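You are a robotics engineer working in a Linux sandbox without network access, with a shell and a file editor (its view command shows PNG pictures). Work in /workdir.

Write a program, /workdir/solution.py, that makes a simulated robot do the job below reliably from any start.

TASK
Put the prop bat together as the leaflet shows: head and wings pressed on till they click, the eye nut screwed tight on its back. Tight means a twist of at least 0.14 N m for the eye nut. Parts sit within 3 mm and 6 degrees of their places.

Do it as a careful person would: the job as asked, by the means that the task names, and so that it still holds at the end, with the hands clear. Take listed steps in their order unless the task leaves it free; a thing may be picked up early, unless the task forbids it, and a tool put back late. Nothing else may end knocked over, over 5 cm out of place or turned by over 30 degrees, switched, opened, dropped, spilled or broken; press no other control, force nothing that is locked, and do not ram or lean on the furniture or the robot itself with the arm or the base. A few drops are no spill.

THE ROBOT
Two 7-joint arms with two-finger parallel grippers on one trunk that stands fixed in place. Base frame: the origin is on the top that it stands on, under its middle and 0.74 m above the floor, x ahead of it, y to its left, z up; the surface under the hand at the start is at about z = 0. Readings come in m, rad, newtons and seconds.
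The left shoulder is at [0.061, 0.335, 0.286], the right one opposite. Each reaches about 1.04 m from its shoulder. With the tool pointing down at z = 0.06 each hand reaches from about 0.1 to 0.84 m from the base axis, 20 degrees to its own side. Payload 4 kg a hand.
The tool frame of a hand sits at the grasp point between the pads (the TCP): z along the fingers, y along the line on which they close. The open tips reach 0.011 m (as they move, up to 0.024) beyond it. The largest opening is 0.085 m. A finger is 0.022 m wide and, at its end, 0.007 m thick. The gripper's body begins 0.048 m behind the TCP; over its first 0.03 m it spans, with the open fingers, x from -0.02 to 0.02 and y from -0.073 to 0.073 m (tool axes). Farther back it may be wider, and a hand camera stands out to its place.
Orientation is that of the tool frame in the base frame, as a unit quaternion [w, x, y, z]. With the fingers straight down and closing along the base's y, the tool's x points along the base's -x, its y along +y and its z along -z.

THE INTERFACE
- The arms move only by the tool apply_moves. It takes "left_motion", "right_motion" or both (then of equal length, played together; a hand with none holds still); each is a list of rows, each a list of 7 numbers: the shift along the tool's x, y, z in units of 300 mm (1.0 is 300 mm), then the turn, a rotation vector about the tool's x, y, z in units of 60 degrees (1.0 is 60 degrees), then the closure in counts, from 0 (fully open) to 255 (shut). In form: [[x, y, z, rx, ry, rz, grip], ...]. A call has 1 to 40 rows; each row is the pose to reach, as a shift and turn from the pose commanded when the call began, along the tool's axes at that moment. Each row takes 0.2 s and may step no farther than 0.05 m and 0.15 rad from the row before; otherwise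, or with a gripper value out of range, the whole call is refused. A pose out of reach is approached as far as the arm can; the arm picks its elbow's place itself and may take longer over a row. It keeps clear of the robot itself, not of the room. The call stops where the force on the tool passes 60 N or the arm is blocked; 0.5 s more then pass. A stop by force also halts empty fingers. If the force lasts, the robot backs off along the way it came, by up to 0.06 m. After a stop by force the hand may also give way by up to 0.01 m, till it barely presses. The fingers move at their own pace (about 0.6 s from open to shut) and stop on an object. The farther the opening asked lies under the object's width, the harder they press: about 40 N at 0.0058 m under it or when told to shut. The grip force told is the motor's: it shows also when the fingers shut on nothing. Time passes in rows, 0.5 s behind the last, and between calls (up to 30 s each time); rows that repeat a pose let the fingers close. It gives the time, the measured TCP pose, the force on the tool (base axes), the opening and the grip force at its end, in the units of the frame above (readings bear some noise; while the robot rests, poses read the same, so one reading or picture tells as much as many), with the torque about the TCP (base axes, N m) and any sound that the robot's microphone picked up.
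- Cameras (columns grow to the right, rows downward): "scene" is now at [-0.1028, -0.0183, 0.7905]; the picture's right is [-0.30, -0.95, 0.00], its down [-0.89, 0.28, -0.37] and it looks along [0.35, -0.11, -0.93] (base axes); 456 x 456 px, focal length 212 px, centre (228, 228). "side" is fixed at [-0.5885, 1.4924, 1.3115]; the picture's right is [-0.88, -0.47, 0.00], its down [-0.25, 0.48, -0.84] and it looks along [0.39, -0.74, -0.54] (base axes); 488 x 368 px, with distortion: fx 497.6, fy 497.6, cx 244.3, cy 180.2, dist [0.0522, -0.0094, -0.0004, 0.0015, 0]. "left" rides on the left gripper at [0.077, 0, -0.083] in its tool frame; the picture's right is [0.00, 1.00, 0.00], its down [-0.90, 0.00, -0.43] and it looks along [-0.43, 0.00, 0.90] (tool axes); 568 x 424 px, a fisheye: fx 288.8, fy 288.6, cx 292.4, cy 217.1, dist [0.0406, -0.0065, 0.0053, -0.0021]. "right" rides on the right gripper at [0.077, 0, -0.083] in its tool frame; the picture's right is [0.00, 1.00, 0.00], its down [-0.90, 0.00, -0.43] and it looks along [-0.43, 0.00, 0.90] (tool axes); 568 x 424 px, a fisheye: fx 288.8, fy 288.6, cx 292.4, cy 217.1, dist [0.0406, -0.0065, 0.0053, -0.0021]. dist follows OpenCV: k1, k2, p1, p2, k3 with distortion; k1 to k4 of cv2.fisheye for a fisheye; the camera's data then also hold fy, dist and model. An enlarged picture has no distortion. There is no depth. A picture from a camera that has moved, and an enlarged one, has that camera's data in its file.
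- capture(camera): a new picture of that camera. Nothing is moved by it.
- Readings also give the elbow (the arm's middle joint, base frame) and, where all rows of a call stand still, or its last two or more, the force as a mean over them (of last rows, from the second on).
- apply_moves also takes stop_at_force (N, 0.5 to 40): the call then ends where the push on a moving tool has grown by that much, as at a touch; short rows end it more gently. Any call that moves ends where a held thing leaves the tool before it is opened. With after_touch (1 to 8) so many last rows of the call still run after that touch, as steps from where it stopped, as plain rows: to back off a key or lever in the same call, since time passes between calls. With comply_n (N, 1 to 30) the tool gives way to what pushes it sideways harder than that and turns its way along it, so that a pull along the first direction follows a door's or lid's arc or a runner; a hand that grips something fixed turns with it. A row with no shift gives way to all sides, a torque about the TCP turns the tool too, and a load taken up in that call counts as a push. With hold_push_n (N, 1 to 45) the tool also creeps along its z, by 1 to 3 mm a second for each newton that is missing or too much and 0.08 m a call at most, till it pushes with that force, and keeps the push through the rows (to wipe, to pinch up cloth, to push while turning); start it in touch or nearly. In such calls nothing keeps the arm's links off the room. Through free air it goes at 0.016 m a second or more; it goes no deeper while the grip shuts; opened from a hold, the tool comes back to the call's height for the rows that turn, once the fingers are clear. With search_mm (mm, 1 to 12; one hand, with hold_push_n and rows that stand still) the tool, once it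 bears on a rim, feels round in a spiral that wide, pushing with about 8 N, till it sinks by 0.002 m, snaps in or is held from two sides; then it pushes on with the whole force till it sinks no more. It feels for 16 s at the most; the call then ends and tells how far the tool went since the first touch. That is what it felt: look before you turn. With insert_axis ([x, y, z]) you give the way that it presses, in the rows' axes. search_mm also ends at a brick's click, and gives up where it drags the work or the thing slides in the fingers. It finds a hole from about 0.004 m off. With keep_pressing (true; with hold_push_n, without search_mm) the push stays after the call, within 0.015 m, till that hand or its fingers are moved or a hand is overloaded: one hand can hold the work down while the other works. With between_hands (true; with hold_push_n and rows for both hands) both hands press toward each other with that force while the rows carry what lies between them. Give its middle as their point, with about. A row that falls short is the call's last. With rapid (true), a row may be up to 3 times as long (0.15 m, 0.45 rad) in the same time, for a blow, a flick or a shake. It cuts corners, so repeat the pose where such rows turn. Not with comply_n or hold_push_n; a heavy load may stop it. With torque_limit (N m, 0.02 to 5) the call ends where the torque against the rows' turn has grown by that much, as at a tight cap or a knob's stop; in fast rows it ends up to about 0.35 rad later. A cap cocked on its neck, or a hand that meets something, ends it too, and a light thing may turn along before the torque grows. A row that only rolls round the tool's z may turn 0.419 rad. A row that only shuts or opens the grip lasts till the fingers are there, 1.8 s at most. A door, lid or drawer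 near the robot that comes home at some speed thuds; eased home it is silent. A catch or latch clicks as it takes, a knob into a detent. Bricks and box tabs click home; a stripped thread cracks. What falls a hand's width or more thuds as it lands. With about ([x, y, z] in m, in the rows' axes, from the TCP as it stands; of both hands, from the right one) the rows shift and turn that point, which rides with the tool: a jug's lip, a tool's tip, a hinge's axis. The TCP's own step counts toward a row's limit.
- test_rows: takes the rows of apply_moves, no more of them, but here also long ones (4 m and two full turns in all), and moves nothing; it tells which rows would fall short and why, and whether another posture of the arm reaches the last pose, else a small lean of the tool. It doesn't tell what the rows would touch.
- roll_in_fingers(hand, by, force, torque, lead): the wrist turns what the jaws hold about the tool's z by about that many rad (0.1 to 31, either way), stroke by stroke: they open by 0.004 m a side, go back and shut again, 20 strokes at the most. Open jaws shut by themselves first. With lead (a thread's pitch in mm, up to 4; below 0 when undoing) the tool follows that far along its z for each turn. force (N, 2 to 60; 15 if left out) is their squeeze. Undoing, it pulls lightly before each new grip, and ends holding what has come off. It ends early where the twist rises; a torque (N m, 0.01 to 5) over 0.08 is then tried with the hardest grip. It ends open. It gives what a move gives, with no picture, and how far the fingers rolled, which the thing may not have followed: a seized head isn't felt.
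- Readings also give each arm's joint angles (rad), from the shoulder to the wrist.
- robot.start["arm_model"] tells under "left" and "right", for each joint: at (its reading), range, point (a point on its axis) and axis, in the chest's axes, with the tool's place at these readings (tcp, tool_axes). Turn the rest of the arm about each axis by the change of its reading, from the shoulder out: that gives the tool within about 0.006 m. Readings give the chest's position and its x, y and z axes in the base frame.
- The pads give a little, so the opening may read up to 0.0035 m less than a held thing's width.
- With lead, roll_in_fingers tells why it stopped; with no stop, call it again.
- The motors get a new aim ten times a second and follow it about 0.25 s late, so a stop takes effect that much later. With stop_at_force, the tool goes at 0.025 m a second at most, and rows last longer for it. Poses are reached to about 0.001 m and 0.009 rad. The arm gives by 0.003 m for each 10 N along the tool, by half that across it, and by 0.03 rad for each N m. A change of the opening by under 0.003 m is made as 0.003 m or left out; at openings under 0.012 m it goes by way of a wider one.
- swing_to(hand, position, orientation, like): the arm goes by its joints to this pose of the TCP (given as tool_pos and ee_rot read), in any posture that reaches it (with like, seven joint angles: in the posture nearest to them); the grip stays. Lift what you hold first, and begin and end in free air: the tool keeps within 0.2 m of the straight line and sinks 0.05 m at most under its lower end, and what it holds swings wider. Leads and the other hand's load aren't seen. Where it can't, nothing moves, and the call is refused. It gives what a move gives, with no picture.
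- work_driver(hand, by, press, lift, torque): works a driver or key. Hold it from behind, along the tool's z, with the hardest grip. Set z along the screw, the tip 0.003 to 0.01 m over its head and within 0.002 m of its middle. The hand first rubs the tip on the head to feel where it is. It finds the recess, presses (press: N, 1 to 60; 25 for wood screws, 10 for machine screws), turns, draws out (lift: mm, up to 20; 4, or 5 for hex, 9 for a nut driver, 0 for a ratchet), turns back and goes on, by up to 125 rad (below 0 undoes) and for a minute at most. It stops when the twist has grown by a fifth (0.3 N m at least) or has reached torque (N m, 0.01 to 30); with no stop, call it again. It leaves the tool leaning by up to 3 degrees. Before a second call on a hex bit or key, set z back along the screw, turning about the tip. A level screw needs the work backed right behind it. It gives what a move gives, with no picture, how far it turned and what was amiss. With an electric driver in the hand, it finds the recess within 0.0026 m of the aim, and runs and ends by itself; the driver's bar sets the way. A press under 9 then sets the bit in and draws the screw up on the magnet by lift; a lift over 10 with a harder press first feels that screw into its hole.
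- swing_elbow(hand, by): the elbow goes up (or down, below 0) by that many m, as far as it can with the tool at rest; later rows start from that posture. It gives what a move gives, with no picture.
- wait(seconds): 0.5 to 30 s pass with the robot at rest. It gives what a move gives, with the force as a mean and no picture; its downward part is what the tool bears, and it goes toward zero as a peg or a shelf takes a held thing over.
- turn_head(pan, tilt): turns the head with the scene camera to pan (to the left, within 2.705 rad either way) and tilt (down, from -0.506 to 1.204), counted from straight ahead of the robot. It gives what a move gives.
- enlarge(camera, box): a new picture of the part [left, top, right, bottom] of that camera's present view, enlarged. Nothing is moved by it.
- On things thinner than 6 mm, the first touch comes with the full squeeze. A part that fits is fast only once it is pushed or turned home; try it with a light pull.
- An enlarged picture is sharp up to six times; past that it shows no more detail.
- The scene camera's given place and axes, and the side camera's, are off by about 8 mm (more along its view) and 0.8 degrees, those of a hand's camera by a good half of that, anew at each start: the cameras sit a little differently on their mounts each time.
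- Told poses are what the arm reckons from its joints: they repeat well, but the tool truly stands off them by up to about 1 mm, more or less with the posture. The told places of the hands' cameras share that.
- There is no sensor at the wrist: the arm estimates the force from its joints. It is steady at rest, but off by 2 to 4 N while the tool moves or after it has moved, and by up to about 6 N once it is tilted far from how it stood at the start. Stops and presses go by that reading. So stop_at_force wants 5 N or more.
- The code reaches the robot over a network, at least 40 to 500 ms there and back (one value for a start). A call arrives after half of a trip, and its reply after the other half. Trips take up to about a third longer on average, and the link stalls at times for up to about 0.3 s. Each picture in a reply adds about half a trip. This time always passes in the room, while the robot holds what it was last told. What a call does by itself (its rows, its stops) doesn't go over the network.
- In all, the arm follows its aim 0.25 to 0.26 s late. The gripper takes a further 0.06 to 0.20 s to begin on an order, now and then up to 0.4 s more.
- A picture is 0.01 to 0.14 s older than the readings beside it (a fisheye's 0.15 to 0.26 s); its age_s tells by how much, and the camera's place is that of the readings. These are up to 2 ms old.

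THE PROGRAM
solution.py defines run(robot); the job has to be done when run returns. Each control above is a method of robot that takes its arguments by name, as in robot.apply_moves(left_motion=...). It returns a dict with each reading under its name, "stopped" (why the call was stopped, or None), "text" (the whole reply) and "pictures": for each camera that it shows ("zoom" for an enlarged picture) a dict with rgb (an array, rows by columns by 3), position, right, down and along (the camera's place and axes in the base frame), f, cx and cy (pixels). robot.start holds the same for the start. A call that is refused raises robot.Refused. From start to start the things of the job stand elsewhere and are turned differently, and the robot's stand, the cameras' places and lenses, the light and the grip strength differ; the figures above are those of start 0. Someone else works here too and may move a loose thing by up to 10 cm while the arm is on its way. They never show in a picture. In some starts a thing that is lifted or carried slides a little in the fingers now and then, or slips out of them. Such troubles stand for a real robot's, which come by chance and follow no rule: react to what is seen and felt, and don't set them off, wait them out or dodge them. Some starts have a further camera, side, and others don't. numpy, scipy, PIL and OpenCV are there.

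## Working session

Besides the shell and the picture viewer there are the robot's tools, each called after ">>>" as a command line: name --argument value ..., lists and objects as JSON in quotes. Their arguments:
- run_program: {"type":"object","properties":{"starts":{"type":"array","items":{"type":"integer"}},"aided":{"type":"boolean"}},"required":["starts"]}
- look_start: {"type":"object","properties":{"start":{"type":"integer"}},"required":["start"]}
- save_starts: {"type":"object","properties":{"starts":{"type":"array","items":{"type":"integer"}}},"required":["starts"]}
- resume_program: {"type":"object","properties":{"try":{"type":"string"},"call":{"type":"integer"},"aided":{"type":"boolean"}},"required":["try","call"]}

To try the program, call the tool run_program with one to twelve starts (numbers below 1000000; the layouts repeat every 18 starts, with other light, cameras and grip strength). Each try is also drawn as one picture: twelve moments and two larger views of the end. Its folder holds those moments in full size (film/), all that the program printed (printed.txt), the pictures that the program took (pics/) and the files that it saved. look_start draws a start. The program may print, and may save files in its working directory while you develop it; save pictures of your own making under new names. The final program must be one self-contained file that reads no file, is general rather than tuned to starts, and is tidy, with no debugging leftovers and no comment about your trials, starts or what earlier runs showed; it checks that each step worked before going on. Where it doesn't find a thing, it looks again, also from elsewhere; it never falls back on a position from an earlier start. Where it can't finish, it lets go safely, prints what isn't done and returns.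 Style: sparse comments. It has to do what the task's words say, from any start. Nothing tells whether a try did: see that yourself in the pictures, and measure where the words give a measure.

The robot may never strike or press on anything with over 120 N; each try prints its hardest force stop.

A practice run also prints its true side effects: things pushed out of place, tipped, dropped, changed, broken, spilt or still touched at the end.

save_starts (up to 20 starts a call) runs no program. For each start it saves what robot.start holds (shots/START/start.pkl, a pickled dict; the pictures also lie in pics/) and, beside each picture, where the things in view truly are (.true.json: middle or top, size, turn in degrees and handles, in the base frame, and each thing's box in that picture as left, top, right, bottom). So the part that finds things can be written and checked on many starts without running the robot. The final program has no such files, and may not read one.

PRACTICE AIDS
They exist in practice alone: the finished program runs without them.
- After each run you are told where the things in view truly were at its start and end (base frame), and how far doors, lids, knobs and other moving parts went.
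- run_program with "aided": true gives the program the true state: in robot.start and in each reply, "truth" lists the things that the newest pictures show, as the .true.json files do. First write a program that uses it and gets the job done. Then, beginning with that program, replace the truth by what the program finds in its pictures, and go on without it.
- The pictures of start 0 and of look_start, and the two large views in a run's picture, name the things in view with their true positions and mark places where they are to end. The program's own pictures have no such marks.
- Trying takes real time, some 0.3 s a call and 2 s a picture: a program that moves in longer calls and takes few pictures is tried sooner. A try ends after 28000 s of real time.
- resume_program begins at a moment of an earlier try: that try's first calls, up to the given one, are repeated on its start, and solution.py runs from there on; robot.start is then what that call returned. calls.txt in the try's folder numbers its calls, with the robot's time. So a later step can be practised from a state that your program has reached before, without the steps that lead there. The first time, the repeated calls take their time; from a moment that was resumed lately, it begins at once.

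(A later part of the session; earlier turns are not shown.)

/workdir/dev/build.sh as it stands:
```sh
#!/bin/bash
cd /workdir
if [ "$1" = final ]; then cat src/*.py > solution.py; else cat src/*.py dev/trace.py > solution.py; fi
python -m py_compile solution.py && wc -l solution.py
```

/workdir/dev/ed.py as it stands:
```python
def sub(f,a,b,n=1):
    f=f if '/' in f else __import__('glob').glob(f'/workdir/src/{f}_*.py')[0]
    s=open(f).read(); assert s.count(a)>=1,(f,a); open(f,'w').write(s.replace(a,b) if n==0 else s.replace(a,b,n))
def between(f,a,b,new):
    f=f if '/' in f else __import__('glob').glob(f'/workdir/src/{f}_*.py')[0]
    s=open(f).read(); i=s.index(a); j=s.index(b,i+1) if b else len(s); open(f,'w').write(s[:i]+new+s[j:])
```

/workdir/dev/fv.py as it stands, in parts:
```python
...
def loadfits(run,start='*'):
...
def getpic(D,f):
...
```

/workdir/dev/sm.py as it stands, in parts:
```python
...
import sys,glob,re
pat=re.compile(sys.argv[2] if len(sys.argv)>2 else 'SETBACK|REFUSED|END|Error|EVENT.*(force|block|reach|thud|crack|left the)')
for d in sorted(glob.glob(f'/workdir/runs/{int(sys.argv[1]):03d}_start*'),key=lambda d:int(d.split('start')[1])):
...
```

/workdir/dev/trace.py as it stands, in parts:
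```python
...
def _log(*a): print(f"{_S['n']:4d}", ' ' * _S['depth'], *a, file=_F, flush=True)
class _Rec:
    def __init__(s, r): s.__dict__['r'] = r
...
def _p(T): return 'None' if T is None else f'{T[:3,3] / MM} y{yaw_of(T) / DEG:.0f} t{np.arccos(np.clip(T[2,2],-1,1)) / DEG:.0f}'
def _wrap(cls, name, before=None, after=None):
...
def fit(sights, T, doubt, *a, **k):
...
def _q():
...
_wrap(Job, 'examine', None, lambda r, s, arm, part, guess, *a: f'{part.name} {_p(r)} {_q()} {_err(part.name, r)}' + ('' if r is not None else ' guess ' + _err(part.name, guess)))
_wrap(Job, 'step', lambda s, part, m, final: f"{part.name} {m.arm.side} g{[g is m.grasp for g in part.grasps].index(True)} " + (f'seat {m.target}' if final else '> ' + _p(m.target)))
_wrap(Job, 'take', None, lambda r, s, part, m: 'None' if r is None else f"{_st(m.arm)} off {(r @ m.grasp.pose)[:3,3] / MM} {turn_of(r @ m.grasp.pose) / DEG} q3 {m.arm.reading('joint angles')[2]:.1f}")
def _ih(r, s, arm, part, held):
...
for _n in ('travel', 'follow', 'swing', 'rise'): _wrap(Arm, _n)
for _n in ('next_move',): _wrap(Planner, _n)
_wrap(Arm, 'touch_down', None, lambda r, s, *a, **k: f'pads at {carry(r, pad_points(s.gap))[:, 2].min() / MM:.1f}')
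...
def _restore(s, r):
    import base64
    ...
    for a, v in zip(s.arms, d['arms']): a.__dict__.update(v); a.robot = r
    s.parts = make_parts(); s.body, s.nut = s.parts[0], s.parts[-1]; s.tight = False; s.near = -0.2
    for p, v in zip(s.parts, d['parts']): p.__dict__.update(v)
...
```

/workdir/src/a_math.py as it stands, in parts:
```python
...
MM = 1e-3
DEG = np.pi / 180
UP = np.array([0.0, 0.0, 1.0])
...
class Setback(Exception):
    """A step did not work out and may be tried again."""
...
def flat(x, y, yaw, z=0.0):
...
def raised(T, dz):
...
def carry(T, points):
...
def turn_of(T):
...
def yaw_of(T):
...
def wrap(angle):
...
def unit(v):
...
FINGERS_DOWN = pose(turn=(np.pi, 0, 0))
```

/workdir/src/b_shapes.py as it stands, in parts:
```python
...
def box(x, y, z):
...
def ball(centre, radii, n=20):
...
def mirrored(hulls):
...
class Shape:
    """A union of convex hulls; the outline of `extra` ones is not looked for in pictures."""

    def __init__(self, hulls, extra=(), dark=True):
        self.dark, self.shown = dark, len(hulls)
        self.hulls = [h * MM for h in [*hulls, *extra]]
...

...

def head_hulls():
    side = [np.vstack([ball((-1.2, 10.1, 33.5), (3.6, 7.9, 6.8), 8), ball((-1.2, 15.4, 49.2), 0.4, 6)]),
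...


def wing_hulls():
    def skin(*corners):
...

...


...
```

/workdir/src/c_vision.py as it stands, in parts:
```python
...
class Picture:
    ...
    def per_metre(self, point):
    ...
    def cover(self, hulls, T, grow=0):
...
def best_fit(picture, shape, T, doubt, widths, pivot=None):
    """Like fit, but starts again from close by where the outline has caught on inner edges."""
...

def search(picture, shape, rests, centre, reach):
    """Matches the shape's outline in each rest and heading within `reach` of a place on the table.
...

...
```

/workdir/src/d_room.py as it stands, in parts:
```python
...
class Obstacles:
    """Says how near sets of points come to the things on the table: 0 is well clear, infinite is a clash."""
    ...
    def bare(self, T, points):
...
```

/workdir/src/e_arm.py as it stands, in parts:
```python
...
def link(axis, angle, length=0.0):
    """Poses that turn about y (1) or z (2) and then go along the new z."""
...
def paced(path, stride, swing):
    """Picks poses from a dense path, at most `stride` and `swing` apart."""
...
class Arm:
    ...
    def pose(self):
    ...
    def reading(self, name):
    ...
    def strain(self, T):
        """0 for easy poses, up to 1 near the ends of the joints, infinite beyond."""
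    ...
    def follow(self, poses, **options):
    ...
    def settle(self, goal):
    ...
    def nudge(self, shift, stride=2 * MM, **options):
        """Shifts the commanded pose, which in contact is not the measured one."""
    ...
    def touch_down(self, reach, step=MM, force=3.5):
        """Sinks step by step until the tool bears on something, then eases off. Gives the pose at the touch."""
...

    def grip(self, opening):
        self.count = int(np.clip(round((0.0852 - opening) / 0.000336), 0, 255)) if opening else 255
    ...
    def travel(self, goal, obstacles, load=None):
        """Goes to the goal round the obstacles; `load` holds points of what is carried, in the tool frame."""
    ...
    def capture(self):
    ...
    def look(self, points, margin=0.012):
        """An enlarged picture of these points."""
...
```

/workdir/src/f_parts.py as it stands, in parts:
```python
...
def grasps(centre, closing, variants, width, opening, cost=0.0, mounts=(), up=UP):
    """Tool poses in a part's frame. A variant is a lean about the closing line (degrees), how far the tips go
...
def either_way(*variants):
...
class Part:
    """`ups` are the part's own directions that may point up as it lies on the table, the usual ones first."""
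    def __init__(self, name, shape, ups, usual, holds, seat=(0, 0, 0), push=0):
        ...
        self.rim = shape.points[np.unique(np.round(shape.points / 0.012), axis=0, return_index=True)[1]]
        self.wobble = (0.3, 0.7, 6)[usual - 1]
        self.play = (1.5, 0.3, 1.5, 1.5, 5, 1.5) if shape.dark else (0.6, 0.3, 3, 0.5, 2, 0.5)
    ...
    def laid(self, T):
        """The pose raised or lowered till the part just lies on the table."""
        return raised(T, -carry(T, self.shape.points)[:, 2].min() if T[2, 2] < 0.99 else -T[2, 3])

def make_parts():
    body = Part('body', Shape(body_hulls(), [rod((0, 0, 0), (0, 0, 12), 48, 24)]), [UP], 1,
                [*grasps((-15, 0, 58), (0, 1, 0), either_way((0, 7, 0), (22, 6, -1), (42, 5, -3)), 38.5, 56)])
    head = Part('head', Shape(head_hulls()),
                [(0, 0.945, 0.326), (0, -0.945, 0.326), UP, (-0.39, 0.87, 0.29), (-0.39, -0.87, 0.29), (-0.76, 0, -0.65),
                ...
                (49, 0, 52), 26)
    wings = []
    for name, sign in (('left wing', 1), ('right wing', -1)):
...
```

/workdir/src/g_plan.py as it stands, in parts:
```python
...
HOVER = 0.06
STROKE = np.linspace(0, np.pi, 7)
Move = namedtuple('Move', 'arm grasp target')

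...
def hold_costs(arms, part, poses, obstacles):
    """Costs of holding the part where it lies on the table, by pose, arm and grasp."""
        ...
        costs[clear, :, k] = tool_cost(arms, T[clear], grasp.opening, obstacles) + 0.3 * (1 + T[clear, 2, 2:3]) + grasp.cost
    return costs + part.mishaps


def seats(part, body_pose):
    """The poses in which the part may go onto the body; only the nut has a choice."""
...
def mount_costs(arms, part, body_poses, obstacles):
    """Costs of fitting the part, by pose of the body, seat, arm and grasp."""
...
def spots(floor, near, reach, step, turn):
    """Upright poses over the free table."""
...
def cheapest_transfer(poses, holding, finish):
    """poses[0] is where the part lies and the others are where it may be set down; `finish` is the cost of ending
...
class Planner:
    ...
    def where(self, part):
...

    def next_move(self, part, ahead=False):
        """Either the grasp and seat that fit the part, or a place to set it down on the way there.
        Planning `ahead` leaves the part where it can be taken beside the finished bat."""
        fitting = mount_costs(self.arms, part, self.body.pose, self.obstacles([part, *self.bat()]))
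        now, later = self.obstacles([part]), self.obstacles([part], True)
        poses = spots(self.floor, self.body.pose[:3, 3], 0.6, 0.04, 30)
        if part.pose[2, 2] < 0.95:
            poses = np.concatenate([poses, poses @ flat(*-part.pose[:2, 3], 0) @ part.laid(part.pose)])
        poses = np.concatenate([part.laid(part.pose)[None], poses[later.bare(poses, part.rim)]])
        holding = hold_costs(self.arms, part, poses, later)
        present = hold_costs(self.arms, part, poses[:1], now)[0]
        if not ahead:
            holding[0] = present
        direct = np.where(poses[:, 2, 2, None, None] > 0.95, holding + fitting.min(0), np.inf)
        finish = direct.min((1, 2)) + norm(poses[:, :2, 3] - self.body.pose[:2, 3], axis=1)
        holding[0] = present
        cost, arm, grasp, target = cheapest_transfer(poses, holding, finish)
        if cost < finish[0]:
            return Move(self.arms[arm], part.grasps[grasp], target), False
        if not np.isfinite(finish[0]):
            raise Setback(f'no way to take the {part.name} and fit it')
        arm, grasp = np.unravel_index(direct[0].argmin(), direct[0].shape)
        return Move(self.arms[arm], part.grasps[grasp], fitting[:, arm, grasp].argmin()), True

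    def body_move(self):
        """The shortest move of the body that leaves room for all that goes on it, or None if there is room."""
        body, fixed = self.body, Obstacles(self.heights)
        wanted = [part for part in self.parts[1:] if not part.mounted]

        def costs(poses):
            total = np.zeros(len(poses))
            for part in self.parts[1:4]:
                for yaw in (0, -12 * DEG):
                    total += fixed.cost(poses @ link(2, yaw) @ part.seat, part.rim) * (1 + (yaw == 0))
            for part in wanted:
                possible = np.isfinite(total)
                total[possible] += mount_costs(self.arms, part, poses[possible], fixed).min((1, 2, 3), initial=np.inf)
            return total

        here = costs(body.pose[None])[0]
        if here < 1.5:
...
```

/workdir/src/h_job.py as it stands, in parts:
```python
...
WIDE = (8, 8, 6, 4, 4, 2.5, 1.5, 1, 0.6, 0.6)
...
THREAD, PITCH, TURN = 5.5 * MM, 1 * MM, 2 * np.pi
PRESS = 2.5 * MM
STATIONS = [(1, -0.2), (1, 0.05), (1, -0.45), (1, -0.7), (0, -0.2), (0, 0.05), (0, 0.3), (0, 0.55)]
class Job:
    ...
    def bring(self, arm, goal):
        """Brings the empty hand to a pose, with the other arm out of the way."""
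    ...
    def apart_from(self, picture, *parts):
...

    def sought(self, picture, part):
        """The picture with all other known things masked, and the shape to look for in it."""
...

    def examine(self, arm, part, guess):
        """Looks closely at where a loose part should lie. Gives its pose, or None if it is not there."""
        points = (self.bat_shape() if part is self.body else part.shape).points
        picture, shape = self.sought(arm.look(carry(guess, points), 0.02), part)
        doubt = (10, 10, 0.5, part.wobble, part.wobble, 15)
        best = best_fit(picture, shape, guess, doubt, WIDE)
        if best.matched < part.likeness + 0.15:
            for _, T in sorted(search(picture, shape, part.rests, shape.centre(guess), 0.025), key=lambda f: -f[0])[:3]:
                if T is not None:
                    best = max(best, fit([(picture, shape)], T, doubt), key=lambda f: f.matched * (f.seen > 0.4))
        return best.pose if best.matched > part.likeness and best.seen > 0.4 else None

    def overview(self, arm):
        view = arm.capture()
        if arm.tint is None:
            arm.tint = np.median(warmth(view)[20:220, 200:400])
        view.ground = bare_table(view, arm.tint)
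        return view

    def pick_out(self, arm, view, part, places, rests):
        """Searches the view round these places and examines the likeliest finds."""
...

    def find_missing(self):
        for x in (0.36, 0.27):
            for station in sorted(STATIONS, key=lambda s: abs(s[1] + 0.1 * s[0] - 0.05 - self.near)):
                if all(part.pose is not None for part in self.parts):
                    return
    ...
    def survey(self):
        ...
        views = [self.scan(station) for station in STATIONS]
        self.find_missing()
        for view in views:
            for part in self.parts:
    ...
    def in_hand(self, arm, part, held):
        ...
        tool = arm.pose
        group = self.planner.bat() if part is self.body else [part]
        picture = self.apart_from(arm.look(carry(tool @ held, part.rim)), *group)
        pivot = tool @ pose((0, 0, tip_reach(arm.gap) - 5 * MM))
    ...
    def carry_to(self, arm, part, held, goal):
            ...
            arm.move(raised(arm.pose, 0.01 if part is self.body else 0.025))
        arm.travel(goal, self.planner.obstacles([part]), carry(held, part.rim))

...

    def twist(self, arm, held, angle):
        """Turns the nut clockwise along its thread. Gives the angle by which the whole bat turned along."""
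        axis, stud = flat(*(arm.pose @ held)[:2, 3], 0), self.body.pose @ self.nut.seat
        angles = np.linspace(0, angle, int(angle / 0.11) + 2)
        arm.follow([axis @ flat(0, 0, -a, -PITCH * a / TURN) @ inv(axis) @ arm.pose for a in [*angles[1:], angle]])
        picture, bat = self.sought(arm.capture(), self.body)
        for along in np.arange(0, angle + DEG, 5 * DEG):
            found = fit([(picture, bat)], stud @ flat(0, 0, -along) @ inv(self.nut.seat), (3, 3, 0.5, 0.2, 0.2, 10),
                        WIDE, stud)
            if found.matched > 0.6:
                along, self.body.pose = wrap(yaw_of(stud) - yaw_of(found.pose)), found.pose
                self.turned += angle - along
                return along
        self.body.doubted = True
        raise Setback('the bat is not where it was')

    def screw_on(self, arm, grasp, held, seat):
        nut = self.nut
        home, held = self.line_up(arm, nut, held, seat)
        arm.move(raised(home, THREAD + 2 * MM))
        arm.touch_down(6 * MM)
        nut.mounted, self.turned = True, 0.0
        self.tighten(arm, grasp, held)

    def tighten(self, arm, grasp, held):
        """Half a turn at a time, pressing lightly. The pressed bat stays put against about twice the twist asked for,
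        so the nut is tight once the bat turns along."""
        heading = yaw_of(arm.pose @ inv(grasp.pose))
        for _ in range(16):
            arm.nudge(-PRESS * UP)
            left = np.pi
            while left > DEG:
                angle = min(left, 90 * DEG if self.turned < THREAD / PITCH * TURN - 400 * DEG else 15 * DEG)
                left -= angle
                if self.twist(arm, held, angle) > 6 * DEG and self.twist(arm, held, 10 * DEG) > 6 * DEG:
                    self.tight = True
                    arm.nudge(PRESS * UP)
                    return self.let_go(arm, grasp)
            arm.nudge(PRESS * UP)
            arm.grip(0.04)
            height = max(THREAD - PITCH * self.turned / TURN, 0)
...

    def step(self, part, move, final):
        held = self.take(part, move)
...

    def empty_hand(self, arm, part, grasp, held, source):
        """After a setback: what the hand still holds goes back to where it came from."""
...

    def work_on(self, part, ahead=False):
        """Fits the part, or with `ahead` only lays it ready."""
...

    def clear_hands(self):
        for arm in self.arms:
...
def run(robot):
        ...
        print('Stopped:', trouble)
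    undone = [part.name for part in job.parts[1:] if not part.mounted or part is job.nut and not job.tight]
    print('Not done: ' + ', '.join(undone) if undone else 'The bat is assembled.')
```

```bash
cd /workdir; grep -v "nudge -> \[-0. -0. -1.\]" runs/023_start1/trace.txt | cut -c1-210 | sed 's/  */ /g' | head -70
```

```text
 0 step eye nut right g11 seat 2
 9 examine -> eye nut [ 470.4 -222.1 -1.6] y90 t4 pic 1 q 0.67/1.00 0.68/1.00 0.73/1.00 0.74/1.00 0.74/1.00 err [ 0.4 -1.8 -0.9] yaw 0.2 tilt 4.1/0
 21 take -> z 33.0 F [ 1.8 -0.4 0.6] gap 5.9 g 28 off [-0.4 0. -0.5] [-0.4 -0.3 0.4] q3 0.0
 25 in_hand -> pic 2 q 1.00/0.12 moved [ 0.8 0.1 -1. ] [-0.1 4.5 0. ] err [ 0.9 -0.6 -0.5] yaw 0.2 tilt 4.4/4 gap 5.9
 32 line_up -> pic 3 q 0.95/0.97 body err [-0.5 -0. 0.4] yaw 0.2 tilt 0.1/0 off [ 0.2 -0.5 13.1] home z 111.1 z 124.2 F [0.5 1. 0.2] gap 5.9 g 28
 44 nudge -> [0. 0. 2.5] z 115.9 F [-0.1 0.7 -0.5] gap 5.9 g 28
 44 touch_down -> pads at 90.8
 44 OFF (4.5, 0) touch [-2.3 3.7 4.8]
 45 nudge -> [-0. -0. -2.5] z 115.9 F [-0.5 0. 2.7] gap 5.9 g 28
 47 twist -> 90 along 0.1 sum 0.25 pic 4 q 0.88/0.36 z 116.1 F [1. 0.3 3.4] gap 5.9 g 28 Tz -0.08 bat 90.0 [272. 120. 42.] eye 31.0 [271. 115. 102.]
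 49 twist -> 90 along -0.2 sum 0.50 pic 5 q 0.95/0.69 z 115.8 F [-0.4 0.9 5.9] gap 5.9 g 28 Tz 0.04 bat 90.0 [272. 120. 42.] eye -59.0 [271. 114. 101.]
 50 nudge -> [0. 0. 2.5] z 116.0 F [-1.4 1.6 1.1] gap 5.9 g 28
 51 nudge -> [0. 0. 1.5] z 116.9 F [-1.1 1.9 0. ] gap 5.9 g 29
 52 nudge -> [0. 0. 1.5] z 118.6 F [-0.8 1.8 -0.5] gap 5.9 g 28
 52 PULL 2.7999999999999967 0.0 False
 55 nudge -> [0. 0. 2.] z 120.6 F [ 0.1 -0.3 -0.3] gap 5.9 g 28
 56 nudge -> [0. 0. 2.] z 122.5 F [ 0.4 0.4 -1. ] gap 5.9 g 28
 60 in_hand -> pic 6 q 1.00/0.20 moved [ 0.2 -0.2 -0.1] [ 0.2 1.1 -0. ] err [ 0.9 -0.7 -0.2] yaw -0.9 tilt 1.1/1 gap 5.9
 64 line_up -> pic 7 q 0.94/1.00 body err [-0.2 0.7 1.1] yaw 0.0 tilt 0.3/0 off [-0.1 0.2 13.1] home z 111.7 z 124.8 F [-1.1 -0.5 0.2] gap 5.9 g 28
 73 nudge -> [0. 0. 2.1] z 116.0 F [0.7 0.1 0.3] gap 5.9 g 28
 73 touch_down -> pads at 90.8
 73 OFF (3.5, 0) touch [-1.4 2.8 4.3]
 74 nudge -> [-0. -0. -2.5] z 116.0 F [ 0.2 -0.9 3.7] gap 5.9 g 28
 76 twist -> 90 along -0.2 sum 0.25 pic 8 q 0.92/0.34 z 116.1 F [-1.2 0.8 3.7] gap 5.9 g 28 Tz 0.03 bat 90.0 [272. 120. 42.] eye 31.0 [272. 114. 101.]
 78 twist -> 90 along -0.1 sum 0.50 pic 9 q 0.98/0.71 z 116.0 F [-0.5 0.7 4.4] gap 5.9 g 28 Tz 0.04 bat 90.0 [272. 120. 42.] eye -59.0 [272. 113. 102.]
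 79 nudge -> [0. 0. 2.5] z 116.0 F [-0.2 0.7 1.4] gap 5.9 g 28
 80 nudge -> [0. 0. 1.5] z 117.0 F [-0.6 -0.4 -1. ] gap 5.9 g 28
 81 nudge -> [0. 0. 1.5] z 118.0 F [-0.5 -0.3 -0.8] gap 5.9 g 28
 81 PULL 1.9999999999999878 -1.1 False
 84 nudge -> [0. 0. 2.] z 120.2 F [ 0. -0.5 -0.8] gap 5.9 g 28
 85 nudge -> [0. 0. 2.] z 122.0 F [-0.1 -0.4 -1. ] gap 5.9 g 28
 89 in_hand -> pic 10 q 1.00/0.21 moved [ 0. -0. 0.1] [ 0.1 0. -0. ] err [ 0.1 -0.4 -0.5] yaw -0.5 tilt 0.5/1 gap 5.9
 95 line_up -> pic 11 q 0.94/1.00 body err [-0.5 0.7 0.8] yaw 0.0 tilt 0.4/0 off [-0. -0.1 13.1] home z 111.5 z 124.6 F [-0.4 0.2 -0.9] gap 5.9 g 28
 107 nudge -> [0. 0. 1.2] z 116.7 F [-1.7 -4.2 1.1] gap 5.9 g 28
 107 touch_down -> pads at 91.1
 107 OFF (0, 2.7) touch [ 1. -1.6 4.8]
 108 nudge -> [-0. -0. -2.5] z 116.5 F [-1.8 -7.1 6.6] gap 5.9 g 28
 110 twist -> 90 along 8.7 sum 0.23 pic 12 q 0.31/0.38 0.88/0.41 z 116.1 F [-4.5 2.5 2.7] gap 5.9 g 28 Tz -0.10 bat 81.0 [272. 124. 42.] eye 31.0 [271. 113. 102.]
 112 twist -> 90 along 15.6 sum 0.43 pic 13 q 0.06/0.65 0.11/0.63 0.26/0.65 0.84/0.66 z 115.6 F [3. 2.9 4.3] gap 5.9 g 28 Tz 0.04 bat 65.0 [282. 121. 42.] eye -60.0 [277. 111. 101.]
 113 nudge -> [0. 0. 2.5] z 115.9 F [ 2.5 2.9 -0.9] gap 5.9 g 28
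 114 nudge -> [0. 0. 1.5] z 115.8 F [ 2.2 2.2 -2. ] gap 5.9 g 28
 115 nudge -> [0. 0. 1.5] z 115.8 F [ 0.6 1. -7.7] gap 5.9 g 27
 115 PULL 0.20000000000000573 -8.8 True
 118 nudge -> [0. 0. 2.] z 117.8 F [-0.5 0.7 -8.7] gap 5.9 g 28
 119 nudge -> [0. 0. 2.] z 120.1 F [-0.7 0.6 -9.1] gap 5.9 g 28
 123 in_hand -> pic 14 q 0.89/0.20 moved [ 0.1 0.1 -0. ] [-0. 0.6 -0. ] err [ 0.7 -1.1 -0.1] yaw -0.8 tilt 1.0/1 gap 5.9
 124 SETBACK in line_up the body is not where it was
 127 EVENT apply_moves stopped in row 13 (right hand): the force on the tool passed its limit at 71 N (the readings are from after the stop); the commanded pose is now the m [] [31.8, 5.9]
 127 SETBACK in follow the right arm was held up
 131 scan (1, 0.05)
 138 examine -> body None pic 17 q 0.04/1.00 0.15/1.00 0.10/1.00 guess err [ 61.7 137.8 0. ] yaw 49.0 tilt 0.0/0
 139 examine -> eye nut None pic 18 q 0.37/1.00 0.39/1.00 0.41/1.00 0.40/1.00 0.46/1.00 0.36/1.00 0.41/1.00 guess err [ 84.1 344.6 -82.3] yaw 105.0 tilt 0.0/0
 140 examine -> eye nut None pic 19 q 0.20/1.00 0.43/1.00 0.22/1.00 guess err [-30.9 58.2 -82.3] yaw 49.0 tilt 0.0/0
 140 scan (0, 0.05)
 146 examine -> body [457.2 -78.1 -0.2] y127 t0 pic 21 q 0.88/1.00 err [ 0.3 0.5 -0.2] yaw -0.1 tilt 0.2/0
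 147 examine -> eye nut None pic 22 q 0.23/1.00 0.16/1.00 0.21/1.00 guess err [-450. 45.5 -82.3] yaw -79.0 tilt 0.0/0
 147 scan (0, 0.3)
 152 examine -> eye nut None pic 24 q 0.34/1.00 0.36/1.00 0.36/1.00 0.36/1.00 0.36/1.00 0.35/1.00 0.23/1.00 guess err [ 81.4 348.3 -82.3] yaw 49.0 tilt 0.0/0
 153 examine -> eye nut None pic 25 q 0.30/1.00 0.29/1.00 0.30/1.00 0.29/1.00 0.27/1.00 0.37/1.00 0.18/1.00 guess err [-212.8 484.8 -82.3] yaw -111.0 tilt 0.0/0
 153 scan (1, -0.2)
 159 examine -> eye nut None pic 27 q 0.30/1.00 0.27/1.00 0.29/1.00 0.26/1.00 0.31/1.00 0.42/1.00 0.31/1.00 guess err [-437.4 121.5 -82.3] yaw -159.0 tilt 0.0/0
 159 scan (0, -0.2)
 164 scan (0, 0.55)
 169 examine -> eye nut None pic 30 q 0.19/1.00 0.50/1.00 0.25/1.00 guess err [-280.2 809.4 -82.3] yaw 33.0 tilt 0.0/0
 170 examine -> eye nut None pic 31 q 0.26/1.00 0.39/1.00 0.19/1.00 guess err [-186.7 505.1 -82.3] yaw 129.0 tilt 0.0/0
 170 scan (1, -0.45)
 176 examine -> eye nut None pic 33 q 0.25/1.00 0.36/1.00 0.15/1.00 guess err [-309.8 -329.5 -82.3] yaw -111.0 tilt 0.0/0
 176 scan (1, -0.7)
 180 scan (1, 0.05)
 185 examine -> eye nut None pic 36 q 0.33/1.00 0.34/1.00 0.35/1.00 0.28/1.00 0.38/1.00 0.52/1.00 0.19/1.00 guess err [-444.6 52. -82.3] yaw 57.0 tilt 0.0/0
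```

```bash
cd /workdir/dev; python - <<'E'
from ed import *
between('h','    def twist(self, arm, held, angle):','    def step(self, part','''    def twist(self, arm, held, angle):
        """Turns the hand clockwise about the nut. Gives the angle by which the whole bat turned along."""
        axis, stud = flat(*(arm.pose @ held)[:2, 3], 0), self.body.pose @ self.nut.seat
        angles = np.linspace(0, angle, int(angle / 0.12) + 2)
        arm.follow([axis @ flat(0, 0, -a, -PITCH * a / TURN) @ inv(axis) @ arm.pose for a in [*angles[1:], angle]])
        picture, bat = self.sought(arm.capture(), self.body)
        for along in np.arange(0, angle + DEG, 5 * DEG):
            found = fit([(picture, bat)], stud @ flat(0, 0, -along) @ inv(self.nut.seat), (3, 3, 0.5, 0.2, 0.2, 10),
                        WIDE, stud)
            if found.matched > 0.6:
                along, self.body.pose = wrap(yaw_of(stud) - yaw_of(found.pose)), found.pose
                self.turned += angle - along
                return along
        self.body.doubted = True
        raise Setback('the bat is not where it was')

    def on_stud(self, heading):
        """The nut's pose after the turns made so far."""
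        x, y, z = (self.body.pose @ self.nut.seat)[:3, 3]
        return flat(x, y, heading, z + max(THREAD - PITCH * self.turned / TURN, 0))

    def screw_on(self, arm, grasp, held, seat):
        home, held = self.line_up(arm, self.nut, held, seat)
        arm.move(raised(home, THREAD + 2 * MM))
        arm.touch_down(6 * MM)
        self.nut.mounted, self.turned = True, 0.0
        arm.nudge(-PRESS * UP)
        self.twist(arm, held, TURN / 4)
        arm.nudge(PRESS * UP)
        if not arm.held_fast():
            self.nut.mounted = False
            arm.move(raised(arm.pose, 0.03))
            raise Setback('the thread of the eye nut did not catch')
        self.tighten(arm, grasp, yaw_of(home @ held), TURN / 4)

    def tighten(self, arm, grasp, heading, left=TURN / 2):
        """Half a turn at a time from this heading. Slack fingers, which do not drag the bat about, spin the nut down;
        the last turn is made gripping and pressing."""
        held = inv(grasp.pose)
        for _ in range(18):
            if self.turned < THREAD / PITCH * TURN - 1.2 * TURN:
                arm.grip(grasp.width + 5 * MM)
                self.twist(arm, held, left + PLAY)
                self.turned -= PLAY
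            elif self.draw_tight(arm, grasp):
                self.tight = True
                return self.let_go(arm, grasp)
            arm.grip(0.04)
            back = [self.on_stud(heading - angle) @ grasp.pose for angle in np.linspace(TURN / 2, 0, 5)]
            arm.follow(paced([arm.pose, *back[1:]], 0.01, 0.14))
            arm.settle(back[-1])
            left = TURN / 2
        raise Setback('the eye nut did not come tight')

    def draw_tight(self, arm, grasp):
        """Pressed down, the bat stays put against about twice the twist asked for: the nut is tight once it turns along."""
        arm.grip(0)
        if abs(arm.gap - grasp.width) > 2.5 * MM:
            raise Setback('the eye nut does not sit on the stud')
        arm.nudge(-PRESS * UP)
        follows = [0.0]
        while len(follows) <= 18 and sum(follows[-2:]) < 13 * DEG:
            follows.append(self.twist(arm, inv(grasp.pose), 10 * DEG))
        arm.nudge(PRESS * UP)
        return sum(follows[-2:]) >= 13 * DEG

    def view_bat(self):
        """Brings the handier arm over the bat and finds it anew. Gives the picture, or None if it is gone."""
        obstacles, stud = self.planner.obstacles(), (self.body.pose @ self.nut.seat)[:3, 3]
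        choice = [flat(*stud[:2], yaw_of(self.body.pose) + yaw, z) @ FINGERS_DOWN @ pose((-0.04, 0, 0))
                  for z in (0.2, 0.26) for yaw in (np.pi, 0, np.pi / 2, -np.pi / 2)]
        arm = min(self.arms, key=lambda a: min(a.strain(T) for T in choice) + 0.5 * a.parked)
        self.bring(arm, self.viewpoint(arm, choice, obstacles, self.bat_shape(), self.body.pose))
        picture, bat = self.sought(arm.look(carry(self.body.pose, self.bat_shape().points)), self.body)
        found = best_fit(picture, bat, self.body.pose, (10, 10, 0.7, 0.2, 0.2, 10), WIDE)
        if found.matched < 0.5:
            self.body.doubted = True
            raise Setback('the bat is not where it was')
        self.body.pose = found.pose
        return picture

    def nut_heading(self, picture):
        """How the nut stands on the stud, or None if it is not there."""
        found = max((fit([(picture, self.nut.shape)], self.on_stud(heading), (1, 1, 1.5, 0.2, 0.2, 10), WIDE[5:])
                     for heading in np.arange(0, 180, 12) * DEG), key=lambda f: f.matched)
        return yaw_of(found.pose) if found.matched > 0.55 else None

    def go_on_tightening(self):
        nut = self.nut
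        heading = self.nut_heading(self.view_bat())
        if heading is None:
            nut.mounted, nut.pose = False, None
            return
        costs = mount_costs(self.arms, nut, self.body.pose, self.planner.obstacles(self.planner.bat()))
        off = wrap(2 * (heading - np.array([yaw_of(T) for T in seats(nut, self.body.pose)]))) / 2
        seat, k, g = np.unravel_index((np.minimum(costs, 50) + 100 * abs(off)[:, None, None] ** 2).argmin(), costs.shape)
        arm, grasp, heading = self.arms[k], nut.grasps[g], yaw_of(seats(nut, self.body.pose)[seat]) + off[seat]
        goal = self.on_stud(heading) @ grasp.pose
        self.bring(arm, raised(goal, HOVER))
        arm.grip(0.04)
        try:
            arm.move(goal, stop_at_force=15)
            self.tighten(arm, grasp, heading)
        except Setback:
            self.let_go(arm, grasp)
            raise

''')
sub('h',"PRESS = 2.5 * MM","PRESS, PLAY = 3 * MM, 12 * DEG")
sub('e',"    def grip(self, opening):",'''    def held_fast(self):
        """Tries with a light pull whether what the hand holds is fixed."""
        idle, steps, fast = self.reading('force')[2], 0, False
        while steps < 5 and not fast:
            self.nudge(1.2 * MM * UP)
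            steps, fast = steps + 1, self.reading('force')[2] < idle - 5
        if fast:
            self.nudge(-1.2 * MM * steps * UP)
        return fast

    def grip(self, opening):''')
between('h','    def examine(self','    def overview(','''    def examine(self, arm, part, guess):
        """Looks closely at where a loose part should lie. Gives its pose, or None if it is not there."""
        points = (self.bat_shape() if part is self.body else part.shape).points
        picture, shape = self.sought(arm.look(carry(guess, points), 0.02), part)

        def merit(found):
            return found.matched * (found.seen > 0.4) * spots_agree(picture, shape, found.pose)

        resting, leaning = (10, 10, 0.5, part.wobble, part.wobble, 15), (10, 10, 3, 10, 10, 15)
        best = best_fit(picture, shape, guess, resting, WIDE)
        if merit(best) < part.likeness + 0.15:
            found = sorted(search(picture, shape, part.rests, shape.centre(guess), 0.025), key=lambda f: -f[0])
            starts = [T for score, T in found if score > 0.7 * found[0][0]]
            best = max([best, *(fit([(picture, shape)], T, resting) for T in starts)], key=merit)
            if merit(best) < part.likeness + 0.1 and part is not self.body:
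                other = max((fit([(picture, shape)], T, leaning, WIDE) for T in [guess, *starts]), key=merit)
                best = other if merit(other) > max(merit(best), part.likeness) + 0.12 else best
        return best.pose if merit(best) > part.likeness else None

''')
sub('c',"def search(picture",'''def spots_agree(picture, shape, T):
    """1 if the shape's red spots show just where this pose has them, down to 0.5 if not at all."""
    if not shape.spots:
        return 1.0
    red = (picture.log[..., 0] - picture.log[..., 1] > 0.65) & picture.cover(shape.hulls, T)
    pixel = (MM * picture.per_metre(T[:3, 3])) ** 2
    wrong = np.count_nonzero(red & ~picture.cover(shape.spots, T, 1.5 * pixel ** 0.5))
    for spot in shape.spots:
        centre, outward = carry(T, spot).mean(0), T[:3, :3] @ unit(spot.mean(0) - shape.hulls[1].mean(0))
        due = picture.cover([spot], T)
        if outward @ unit(picture.camera[:3, 3] - centre) > 0.3 and due.any() and not picture.hidden[due].any():
            wrong += max(0.3 * due.sum() - red[due].sum(), 0)
    return 1 - 0.5 * min(wrong / pixel / 12, 1)


def search(picture''')
sub('b','''def __init__(self, hulls, extra=(), dark=True):
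        self.dark, self.shown = dark, len(hulls)''','''def __init__(self, hulls, extra=(), dark=True, spots=()):
        self.dark, self.shown, self.spots = dark, len(hulls), [h * MM for h in spots]''')
between('b','def head_hulls():','def wing_hulls','''def head_shape():
    ear = np.vstack([ball((-1.2, 10.1, 33.5), (3.6, 7.9, 6.8), 8), ball((-1.2, 15.4, 49.2), 0.4, 6)])
    eye = ball((13.2, 7.4, 27), 3, 10)
    return Shape([box((-7.7, 7.7), (-7.7, 7.7), (0, 11.1)), ball((1.9, 0, 22.3), (14.9, 16, 13), 24),
                  ball((15.8, 0, 18.6), (8, 7.5, 6), 16), ear, eye, *mirrored([ear, eye])], spots=[eye, *mirrored([eye])])


''')
between('f',"    head = Part('head'","    wings = []","""    holds = [*grasps((5.5, 0, 21.3), (0.967, 0, -0.255),
                     either_way((0, 6, 0), (18, 6, 0), (36, 5, 0), (52, 5, 0), (70, 5, 0)), 37.4, 52, mounts=[0])]
    for closing in ((0, 1, 0), (0.52, 0.85, 0), (0.52, -0.85, 0)):
        holds += grasps((1.9, 0, 21), closing, either_way((32, 4.5, 0), (52, 4.5, 0), (70, 4.5, 0), (92, 5, 0)), 33, 50, 0.5)
    head = Part('head', head_shape(),
                [(0, 0.945, 0.326), (0, -0.945, 0.326), UP, (-0.39, 0.87, 0.29), (-0.39, -0.87, 0.29), (-0.76, 0, -0.65),
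                 (0.93, 0, -0.35), (1, 0, 0), (-0.72, 0, 0.69), (0.63, 0.76, 0.15), (0.63, -0.76, 0.15)], 3, holds,
                (49, 0, 52), 26)
""")
sub('f',"(0.3, 0.7, 6)[usual - 1]","(0.3, 0.2, 6)[usual - 1]")
sub('f',"38.5, 56)","38.5, 49)")
sub('f',"        return raised(T, -carry(T, self.shape.points)[:, 2].min() if T[2, 2] < 0.99 else -T[2, 3])","        return raised(T, -carry(T, self.shape.points)[:, 2].min() if T[2, 2] < 0.999 else -T[2, 3])")
sub('g',"    return costs + part.mishaps\n","    return costs + 0.15 * part.mishaps ** 2\n",0)
between('g',"    def next_move(self",None,'''    def next_move(self, part, ahead=False):
        """Either the grasp and seat that fit the part, or a place to set it down on the way there, or None.
        Planning `ahead` leaves the part where it can be taken beside the finished bat."""
        fitting = mount_costs(self.arms, part, self.body.pose, self.obstacles([part, *self.bat()]))
        now, later = self.obstacles([part]), self.obstacles([part], True)
        here = part.laid(part.pose)
        here = here if abs(here[2, 3] - part.pose[2, 3]) < 3 * MM else part.pose
        present = hold_costs(self.arms, part, here[None], now)[0]
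        if not np.isfinite(present).any():
            return None
        lying = [part.laid(flat(*-here[:2, 3], 0) @ here)] * bool(here[2, 2] < 0.95)
        for rests, near, reach in ((lying, self.body.pose, 0.6), (part.rests, here, 0.2)):
            poses = spots(self.floor, near[:3, 3], reach, 0.04, 30)
            poses = np.concatenate([poses, *(poses @ rest for rest in rests)])
            poses = np.concatenate([here[None], poses[later.bare(poses, part.rim)]])
            holding = hold_costs(self.arms, part, poses, later)
            if not ahead:
                holding[0] = present
            direct = np.where(poses[:, 2, 2, None, None] > 0.95, holding + fitting.min(0), np.inf)
            finish = direct.min((1, 2)) + norm(poses[:, :2, 3] - self.body.pose[:2, 3], axis=1)
            holding[0] = present
            cost, arm, grasp, target = cheapest_transfer(poses, holding, finish)
            if cost < finish[0]:
                return Move(part, self.arms[arm], part.grasps[grasp], target, None)
            if np.isfinite(finish[0]):
                arm, grasp = np.unravel_index(direct[0].argmin(), direct[0].shape)
                return Move(part, self.arms[arm], part.grasps[grasp], None, fitting[:, arm, grasp].argmin())
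        return None

    def body_move(self, blocked=None):
        """The shortest move of the bat that leaves room for all that goes on it and round a part that it blocks.
        None if it is best left where it is."""
        body, fixed = self.body, Obstacles(self.heights)
        wanted = [part for part in self.parts[1:] if not part.mounted]
        rim = np.vstack([carry(part.seat, part.rim) for part in self.bat()])

        def costs(poses):
            total = np.zeros(len(poses))
            for part in self.parts[1:4]:
                for yaw in (0, -12 * DEG):
                    total += fixed.cost(poses @ link(2, yaw) @ part.seat, part.rim) * (1 + (yaw == 0))
            for part in wanted:
                possible = np.isfinite(total)
                total[possible] += mount_costs(self.arms, part, poses[possible], fixed).min((1, 2, 3), initial=np.inf)
            if blocked:
                room = norm((carry(poses, rim) - blocked.shape.centre(blocked.pose))[..., :2], axis=-1).min(-1)
                total += 100 * (blocked.shape.radius + 0.05 - room).clip(0)
            return total

        here = costs(body.pose[None])[0]
        if here < 1.5:
            return None
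        others = self.obstacles(self.bat())
        poses = spots(self.floor, body.pose[:3, 3], 0.2, 0.02, 20)
        poses = np.concatenate([body.pose[None], poses[others.cost(poses, rim, 0) < 1]])
        finish = costs(poses) + 10 * norm(poses[:, :2, 3] - body.pose[:2, 3], axis=1) + 0.3 * abs(
            turn_of(inv(body.pose) @ poses)[:, 2])
        for part in wanted:
            if part.pose is not None:
                finish += 15 * (0.16 - norm(poses[:, :2, 3] - part.pose[:2, 3], axis=1)).clip(0)
        holding = hold_costs(self.arms, body, poses, others)
        holding[0] = hold_costs(self.arms, body, poses[:1], self.obstacles([body]))[0]
        cost, arm, grasp, target = cheapest_transfer(poses, holding, finish)
        return Move(body, self.arms[arm], body.grasps[grasp], target, None) if cost < here + 1 + 20 * bool(blocked) else None
''')
sub('g',"'arm grasp target'","'part arm grasp place seat'")
between('h',"    def step(self, part","    def empty_hand(",'''    def step(self, move):
        part, arm, grasp = move[:3]
        held = self.take(part, move)
        if held is None:
            return
        source = part.pose
        try:
            if move.seat is None:
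                self.set_down(arm, part, grasp, held, move.place)
            elif part.push:
                self.press_on(arm, part, grasp, held)
            else:
                self.screw_on(arm, grasp, held, move.seat)
        except Setback:
            self.empty_hand(arm, part, grasp, held, source)
            raise

''')
between('h',"    def work_on(","    def clear_hands(",'''    def done(self, part):
        return part.mounted and (self.tight or part is not self.nut)

    def work_on(self, part, ahead=False):
        """Fits the part, or with `ahead` only lays it ready."""
        for _ in range(14):
            if self.body.doubted:
                self.body.doubted, self.near, self.body.pose = False, self.body.pose[1, 3], None
            self.find_missing([self.body, part])
            if self.done(part) or part.pose is None or self.body.pose is None:
                return
            move = None
            try:
                if part.mounted:
                    self.go_on_tightening()
                    continue
                if len(self.planner.bat()) == 1:
                    move = self.planner.body_move()
                move = move or self.planner.next_move(part, ahead) or self.planner.body_move(part)
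                if move is None or ahead and move.seat is not None:
                    return
                self.step(move)
            except Setback as setback:
                print(setback)
                if move:
                    move.part.mishaps[self.arms.index(move.arm), [g is move.grasp for g in move.part.grasps]] += 1

    def assemble(self):
        self.survey()
        for part in self.parts[1:]:
            self.work_on(part, ahead=True)
        for part in self.parts[1:]:
            self.work_on(part)
            if not self.done(part):
                break

''')
sub('h',"    def find_missing(self):","    def find_missing(self, parts):")
sub('h',"if all(part.pose is not None for part in self.parts):","if all(part.pose is not None for part in parts):")
sub('h',"        self.find_missing()\n","        self.find_missing(self.parts)\n")
sub('h',"if not part.mounted or part is job.nut and not job.tight]","if not job.done(part)]")
sub('h','''        arm.travel(goal, self.planner.obstacles([part]), carry(held, part.rim))''','''        group = self.group(part)
        rim = np.vstack([carry(other.seat, other.rim) for other in group]) if part is self.body else part.rim
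        arm.travel(goal, self.planner.obstacles(group), carry(held, rim))''')
sub('h','''        group = self.planner.bat() if part is self.body else [part]
        picture = self.apart_from(arm.look(carry(tool @ held, part.rim)), *group)''','''        picture = self.apart_from(arm.look(carry(tool @ held, part.rim)), *self.group(part))''')
between('h',"    def sought(self","    def examine(",'''    def group(self, part):
        return self.planner.bat() if part is self.body else [part]

    def sought(self, picture, part):
        """The picture with all other known things masked, and the shape to look for in it."""
        return self.apart_from(picture, *self.group(part)), self.bat_shape() if part is self.body else part.shape

''')
T='/workdir/dev/trace.py'
between(T,"_wrap(Job, 'step',","_wrap(Job, 'take'","""_wrap(Job, 'step', lambda s, m: f"{m.part.name} {m.arm.side} g{[g is m.grasp for g in m.part.grasps].index(True)} " + (f'seat {m.seat}' if m.seat is not None else '> ' + _p(m.place)))
_wrap(Arm, 'held_fast', None, lambda r, s: r)
_wrap(Job, 'nut_heading', None, lambda r, s, p: f'{r} {_q()}')
""")
sub(T,"s.tight = False;","s.tight = False; s.turned = 0.0;")
sub(T,"for _n in ('next_move',): _wrap(Planner, _n)","""def _timed(name):
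    old = getattr(Planner, name)
    def new(s, *a):
        t = _time.process_time(); r = old(s, *a); t = _time.process_time() - t
        if t > 6 or (r is None and name == 'next_move'): _log('NOPLAN' if r is None else 'SLOW', name, [getattr(x, 'name', x) for x in a], f'{t:.0f}s')
        return r
    setattr(Planner, name, new)
_timed('next_move'); _timed('body_move')""")
sub('/workdir/dev/sm.py','SETBACK|','SETBACK|NOPLAN|')
E
./build.sh; python - <<'E'
from fv import *
D=loadfits(22,5); head=make_parts()[1]; import types
for n in (30,32):
    f=max([f for f in D['fits'] if f['pic']==n],key=lambda f:f['result'][1]); p=getpic(D,f)
    j=Job.__new__(Job); j.body=None; j.sought=lambda a,b:(p,head.shape)
    T=j.examine(types.SimpleNamespace(look=lambda *a:None),head,f['guess']); print(None if T is None else (T[2,:3],head.shape.centre(T)/MM,spots_agree(p,head.shape,T)), spots_agree(p,head.shape,f['result'][0]))
for s in (1,3,5,7):
  D=loadfits(22,s)
  print([round(spots_agree(getpic(D,f),head.shape,f['result'][0]),2) for f in D['fits'] if f['points']==len(head.shape.points) and f['result'][1]>0.9])
E
```

```text
1525 solution.py
(array([ 0.96, -0.29,  0.03]), array([ 386.73, -178.92,   18.27]), np.float64(1.0)) 0.5
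(array([ 0.94, -0.31,  0.11]), array([ 386.22, -177.07,   17.98]), np.float64(1.0)) 0.5
[np.float64(1.0), np.float64(1.0), np.float64(1.0), np.float64(1.0), np.float64(1.0), np.float64(1.0), np.float64(1.0)]
[np.float64(1.0), np.float64(1.0), np.float64(1.0), np.float64(1.0), np.float64(1.0), np.float64(1.0)]
[np.float64(1.0), np.float64(1.0), np.float64(1.0), 0.5]
[np.float64(1.0), np.float64(1.0), np.float64(1.0), np.float64(1.0), np.float64(1.0)]
```

```bash
cd /workdir && ls && ls src dev && wc -l src/*.py solution.py && cat dev/build.sh
```

```text
__pycache__
dev
pics
runs
shots
solution.py
src
start0
dev:
base.py
build.sh
d1.py
e1.py
e2.py
e3.py
e4.py
e5.py
e6.py
e7.py
e8.py
ed.py
fitgeo.py
fv.py
geo.pkl
geo.py
he.pkl
kin.py
layouts.py
lg.py
maps.pkl
ns.py
rec.py
res.py
sheet.py
sm.py
t1.py
t10.py
t11.py
t12.py
t13.py
t2.py
t3.py
t4.py
t5.py
t6.py
t7.py
t8.py
t9.py
trace.py
x1.py

src:
a_math.py
b_shapes.py
c_vision.py
d_room.py
e_arm.py
f_parts.py
g_plan.py
h_job.py
    77 src/a_math.py
   127 src/b_shapes.py
   214 src/c_vision.py
    77 src/d_room.py
   250 src/e_arm.py
    65 src/f_parts.py
   165 src/g_plan.py
   435 src/h_job.py
  1525 solution.py
  2935 total
#!/bin/bash
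cd /workdir
if [ "$1" = final ]; then cat src/*.py > solution.py; else cat src/*.py dev/trace.py > solution.py; fi
python -m py_compile solution.py && wc -l solution.py
```

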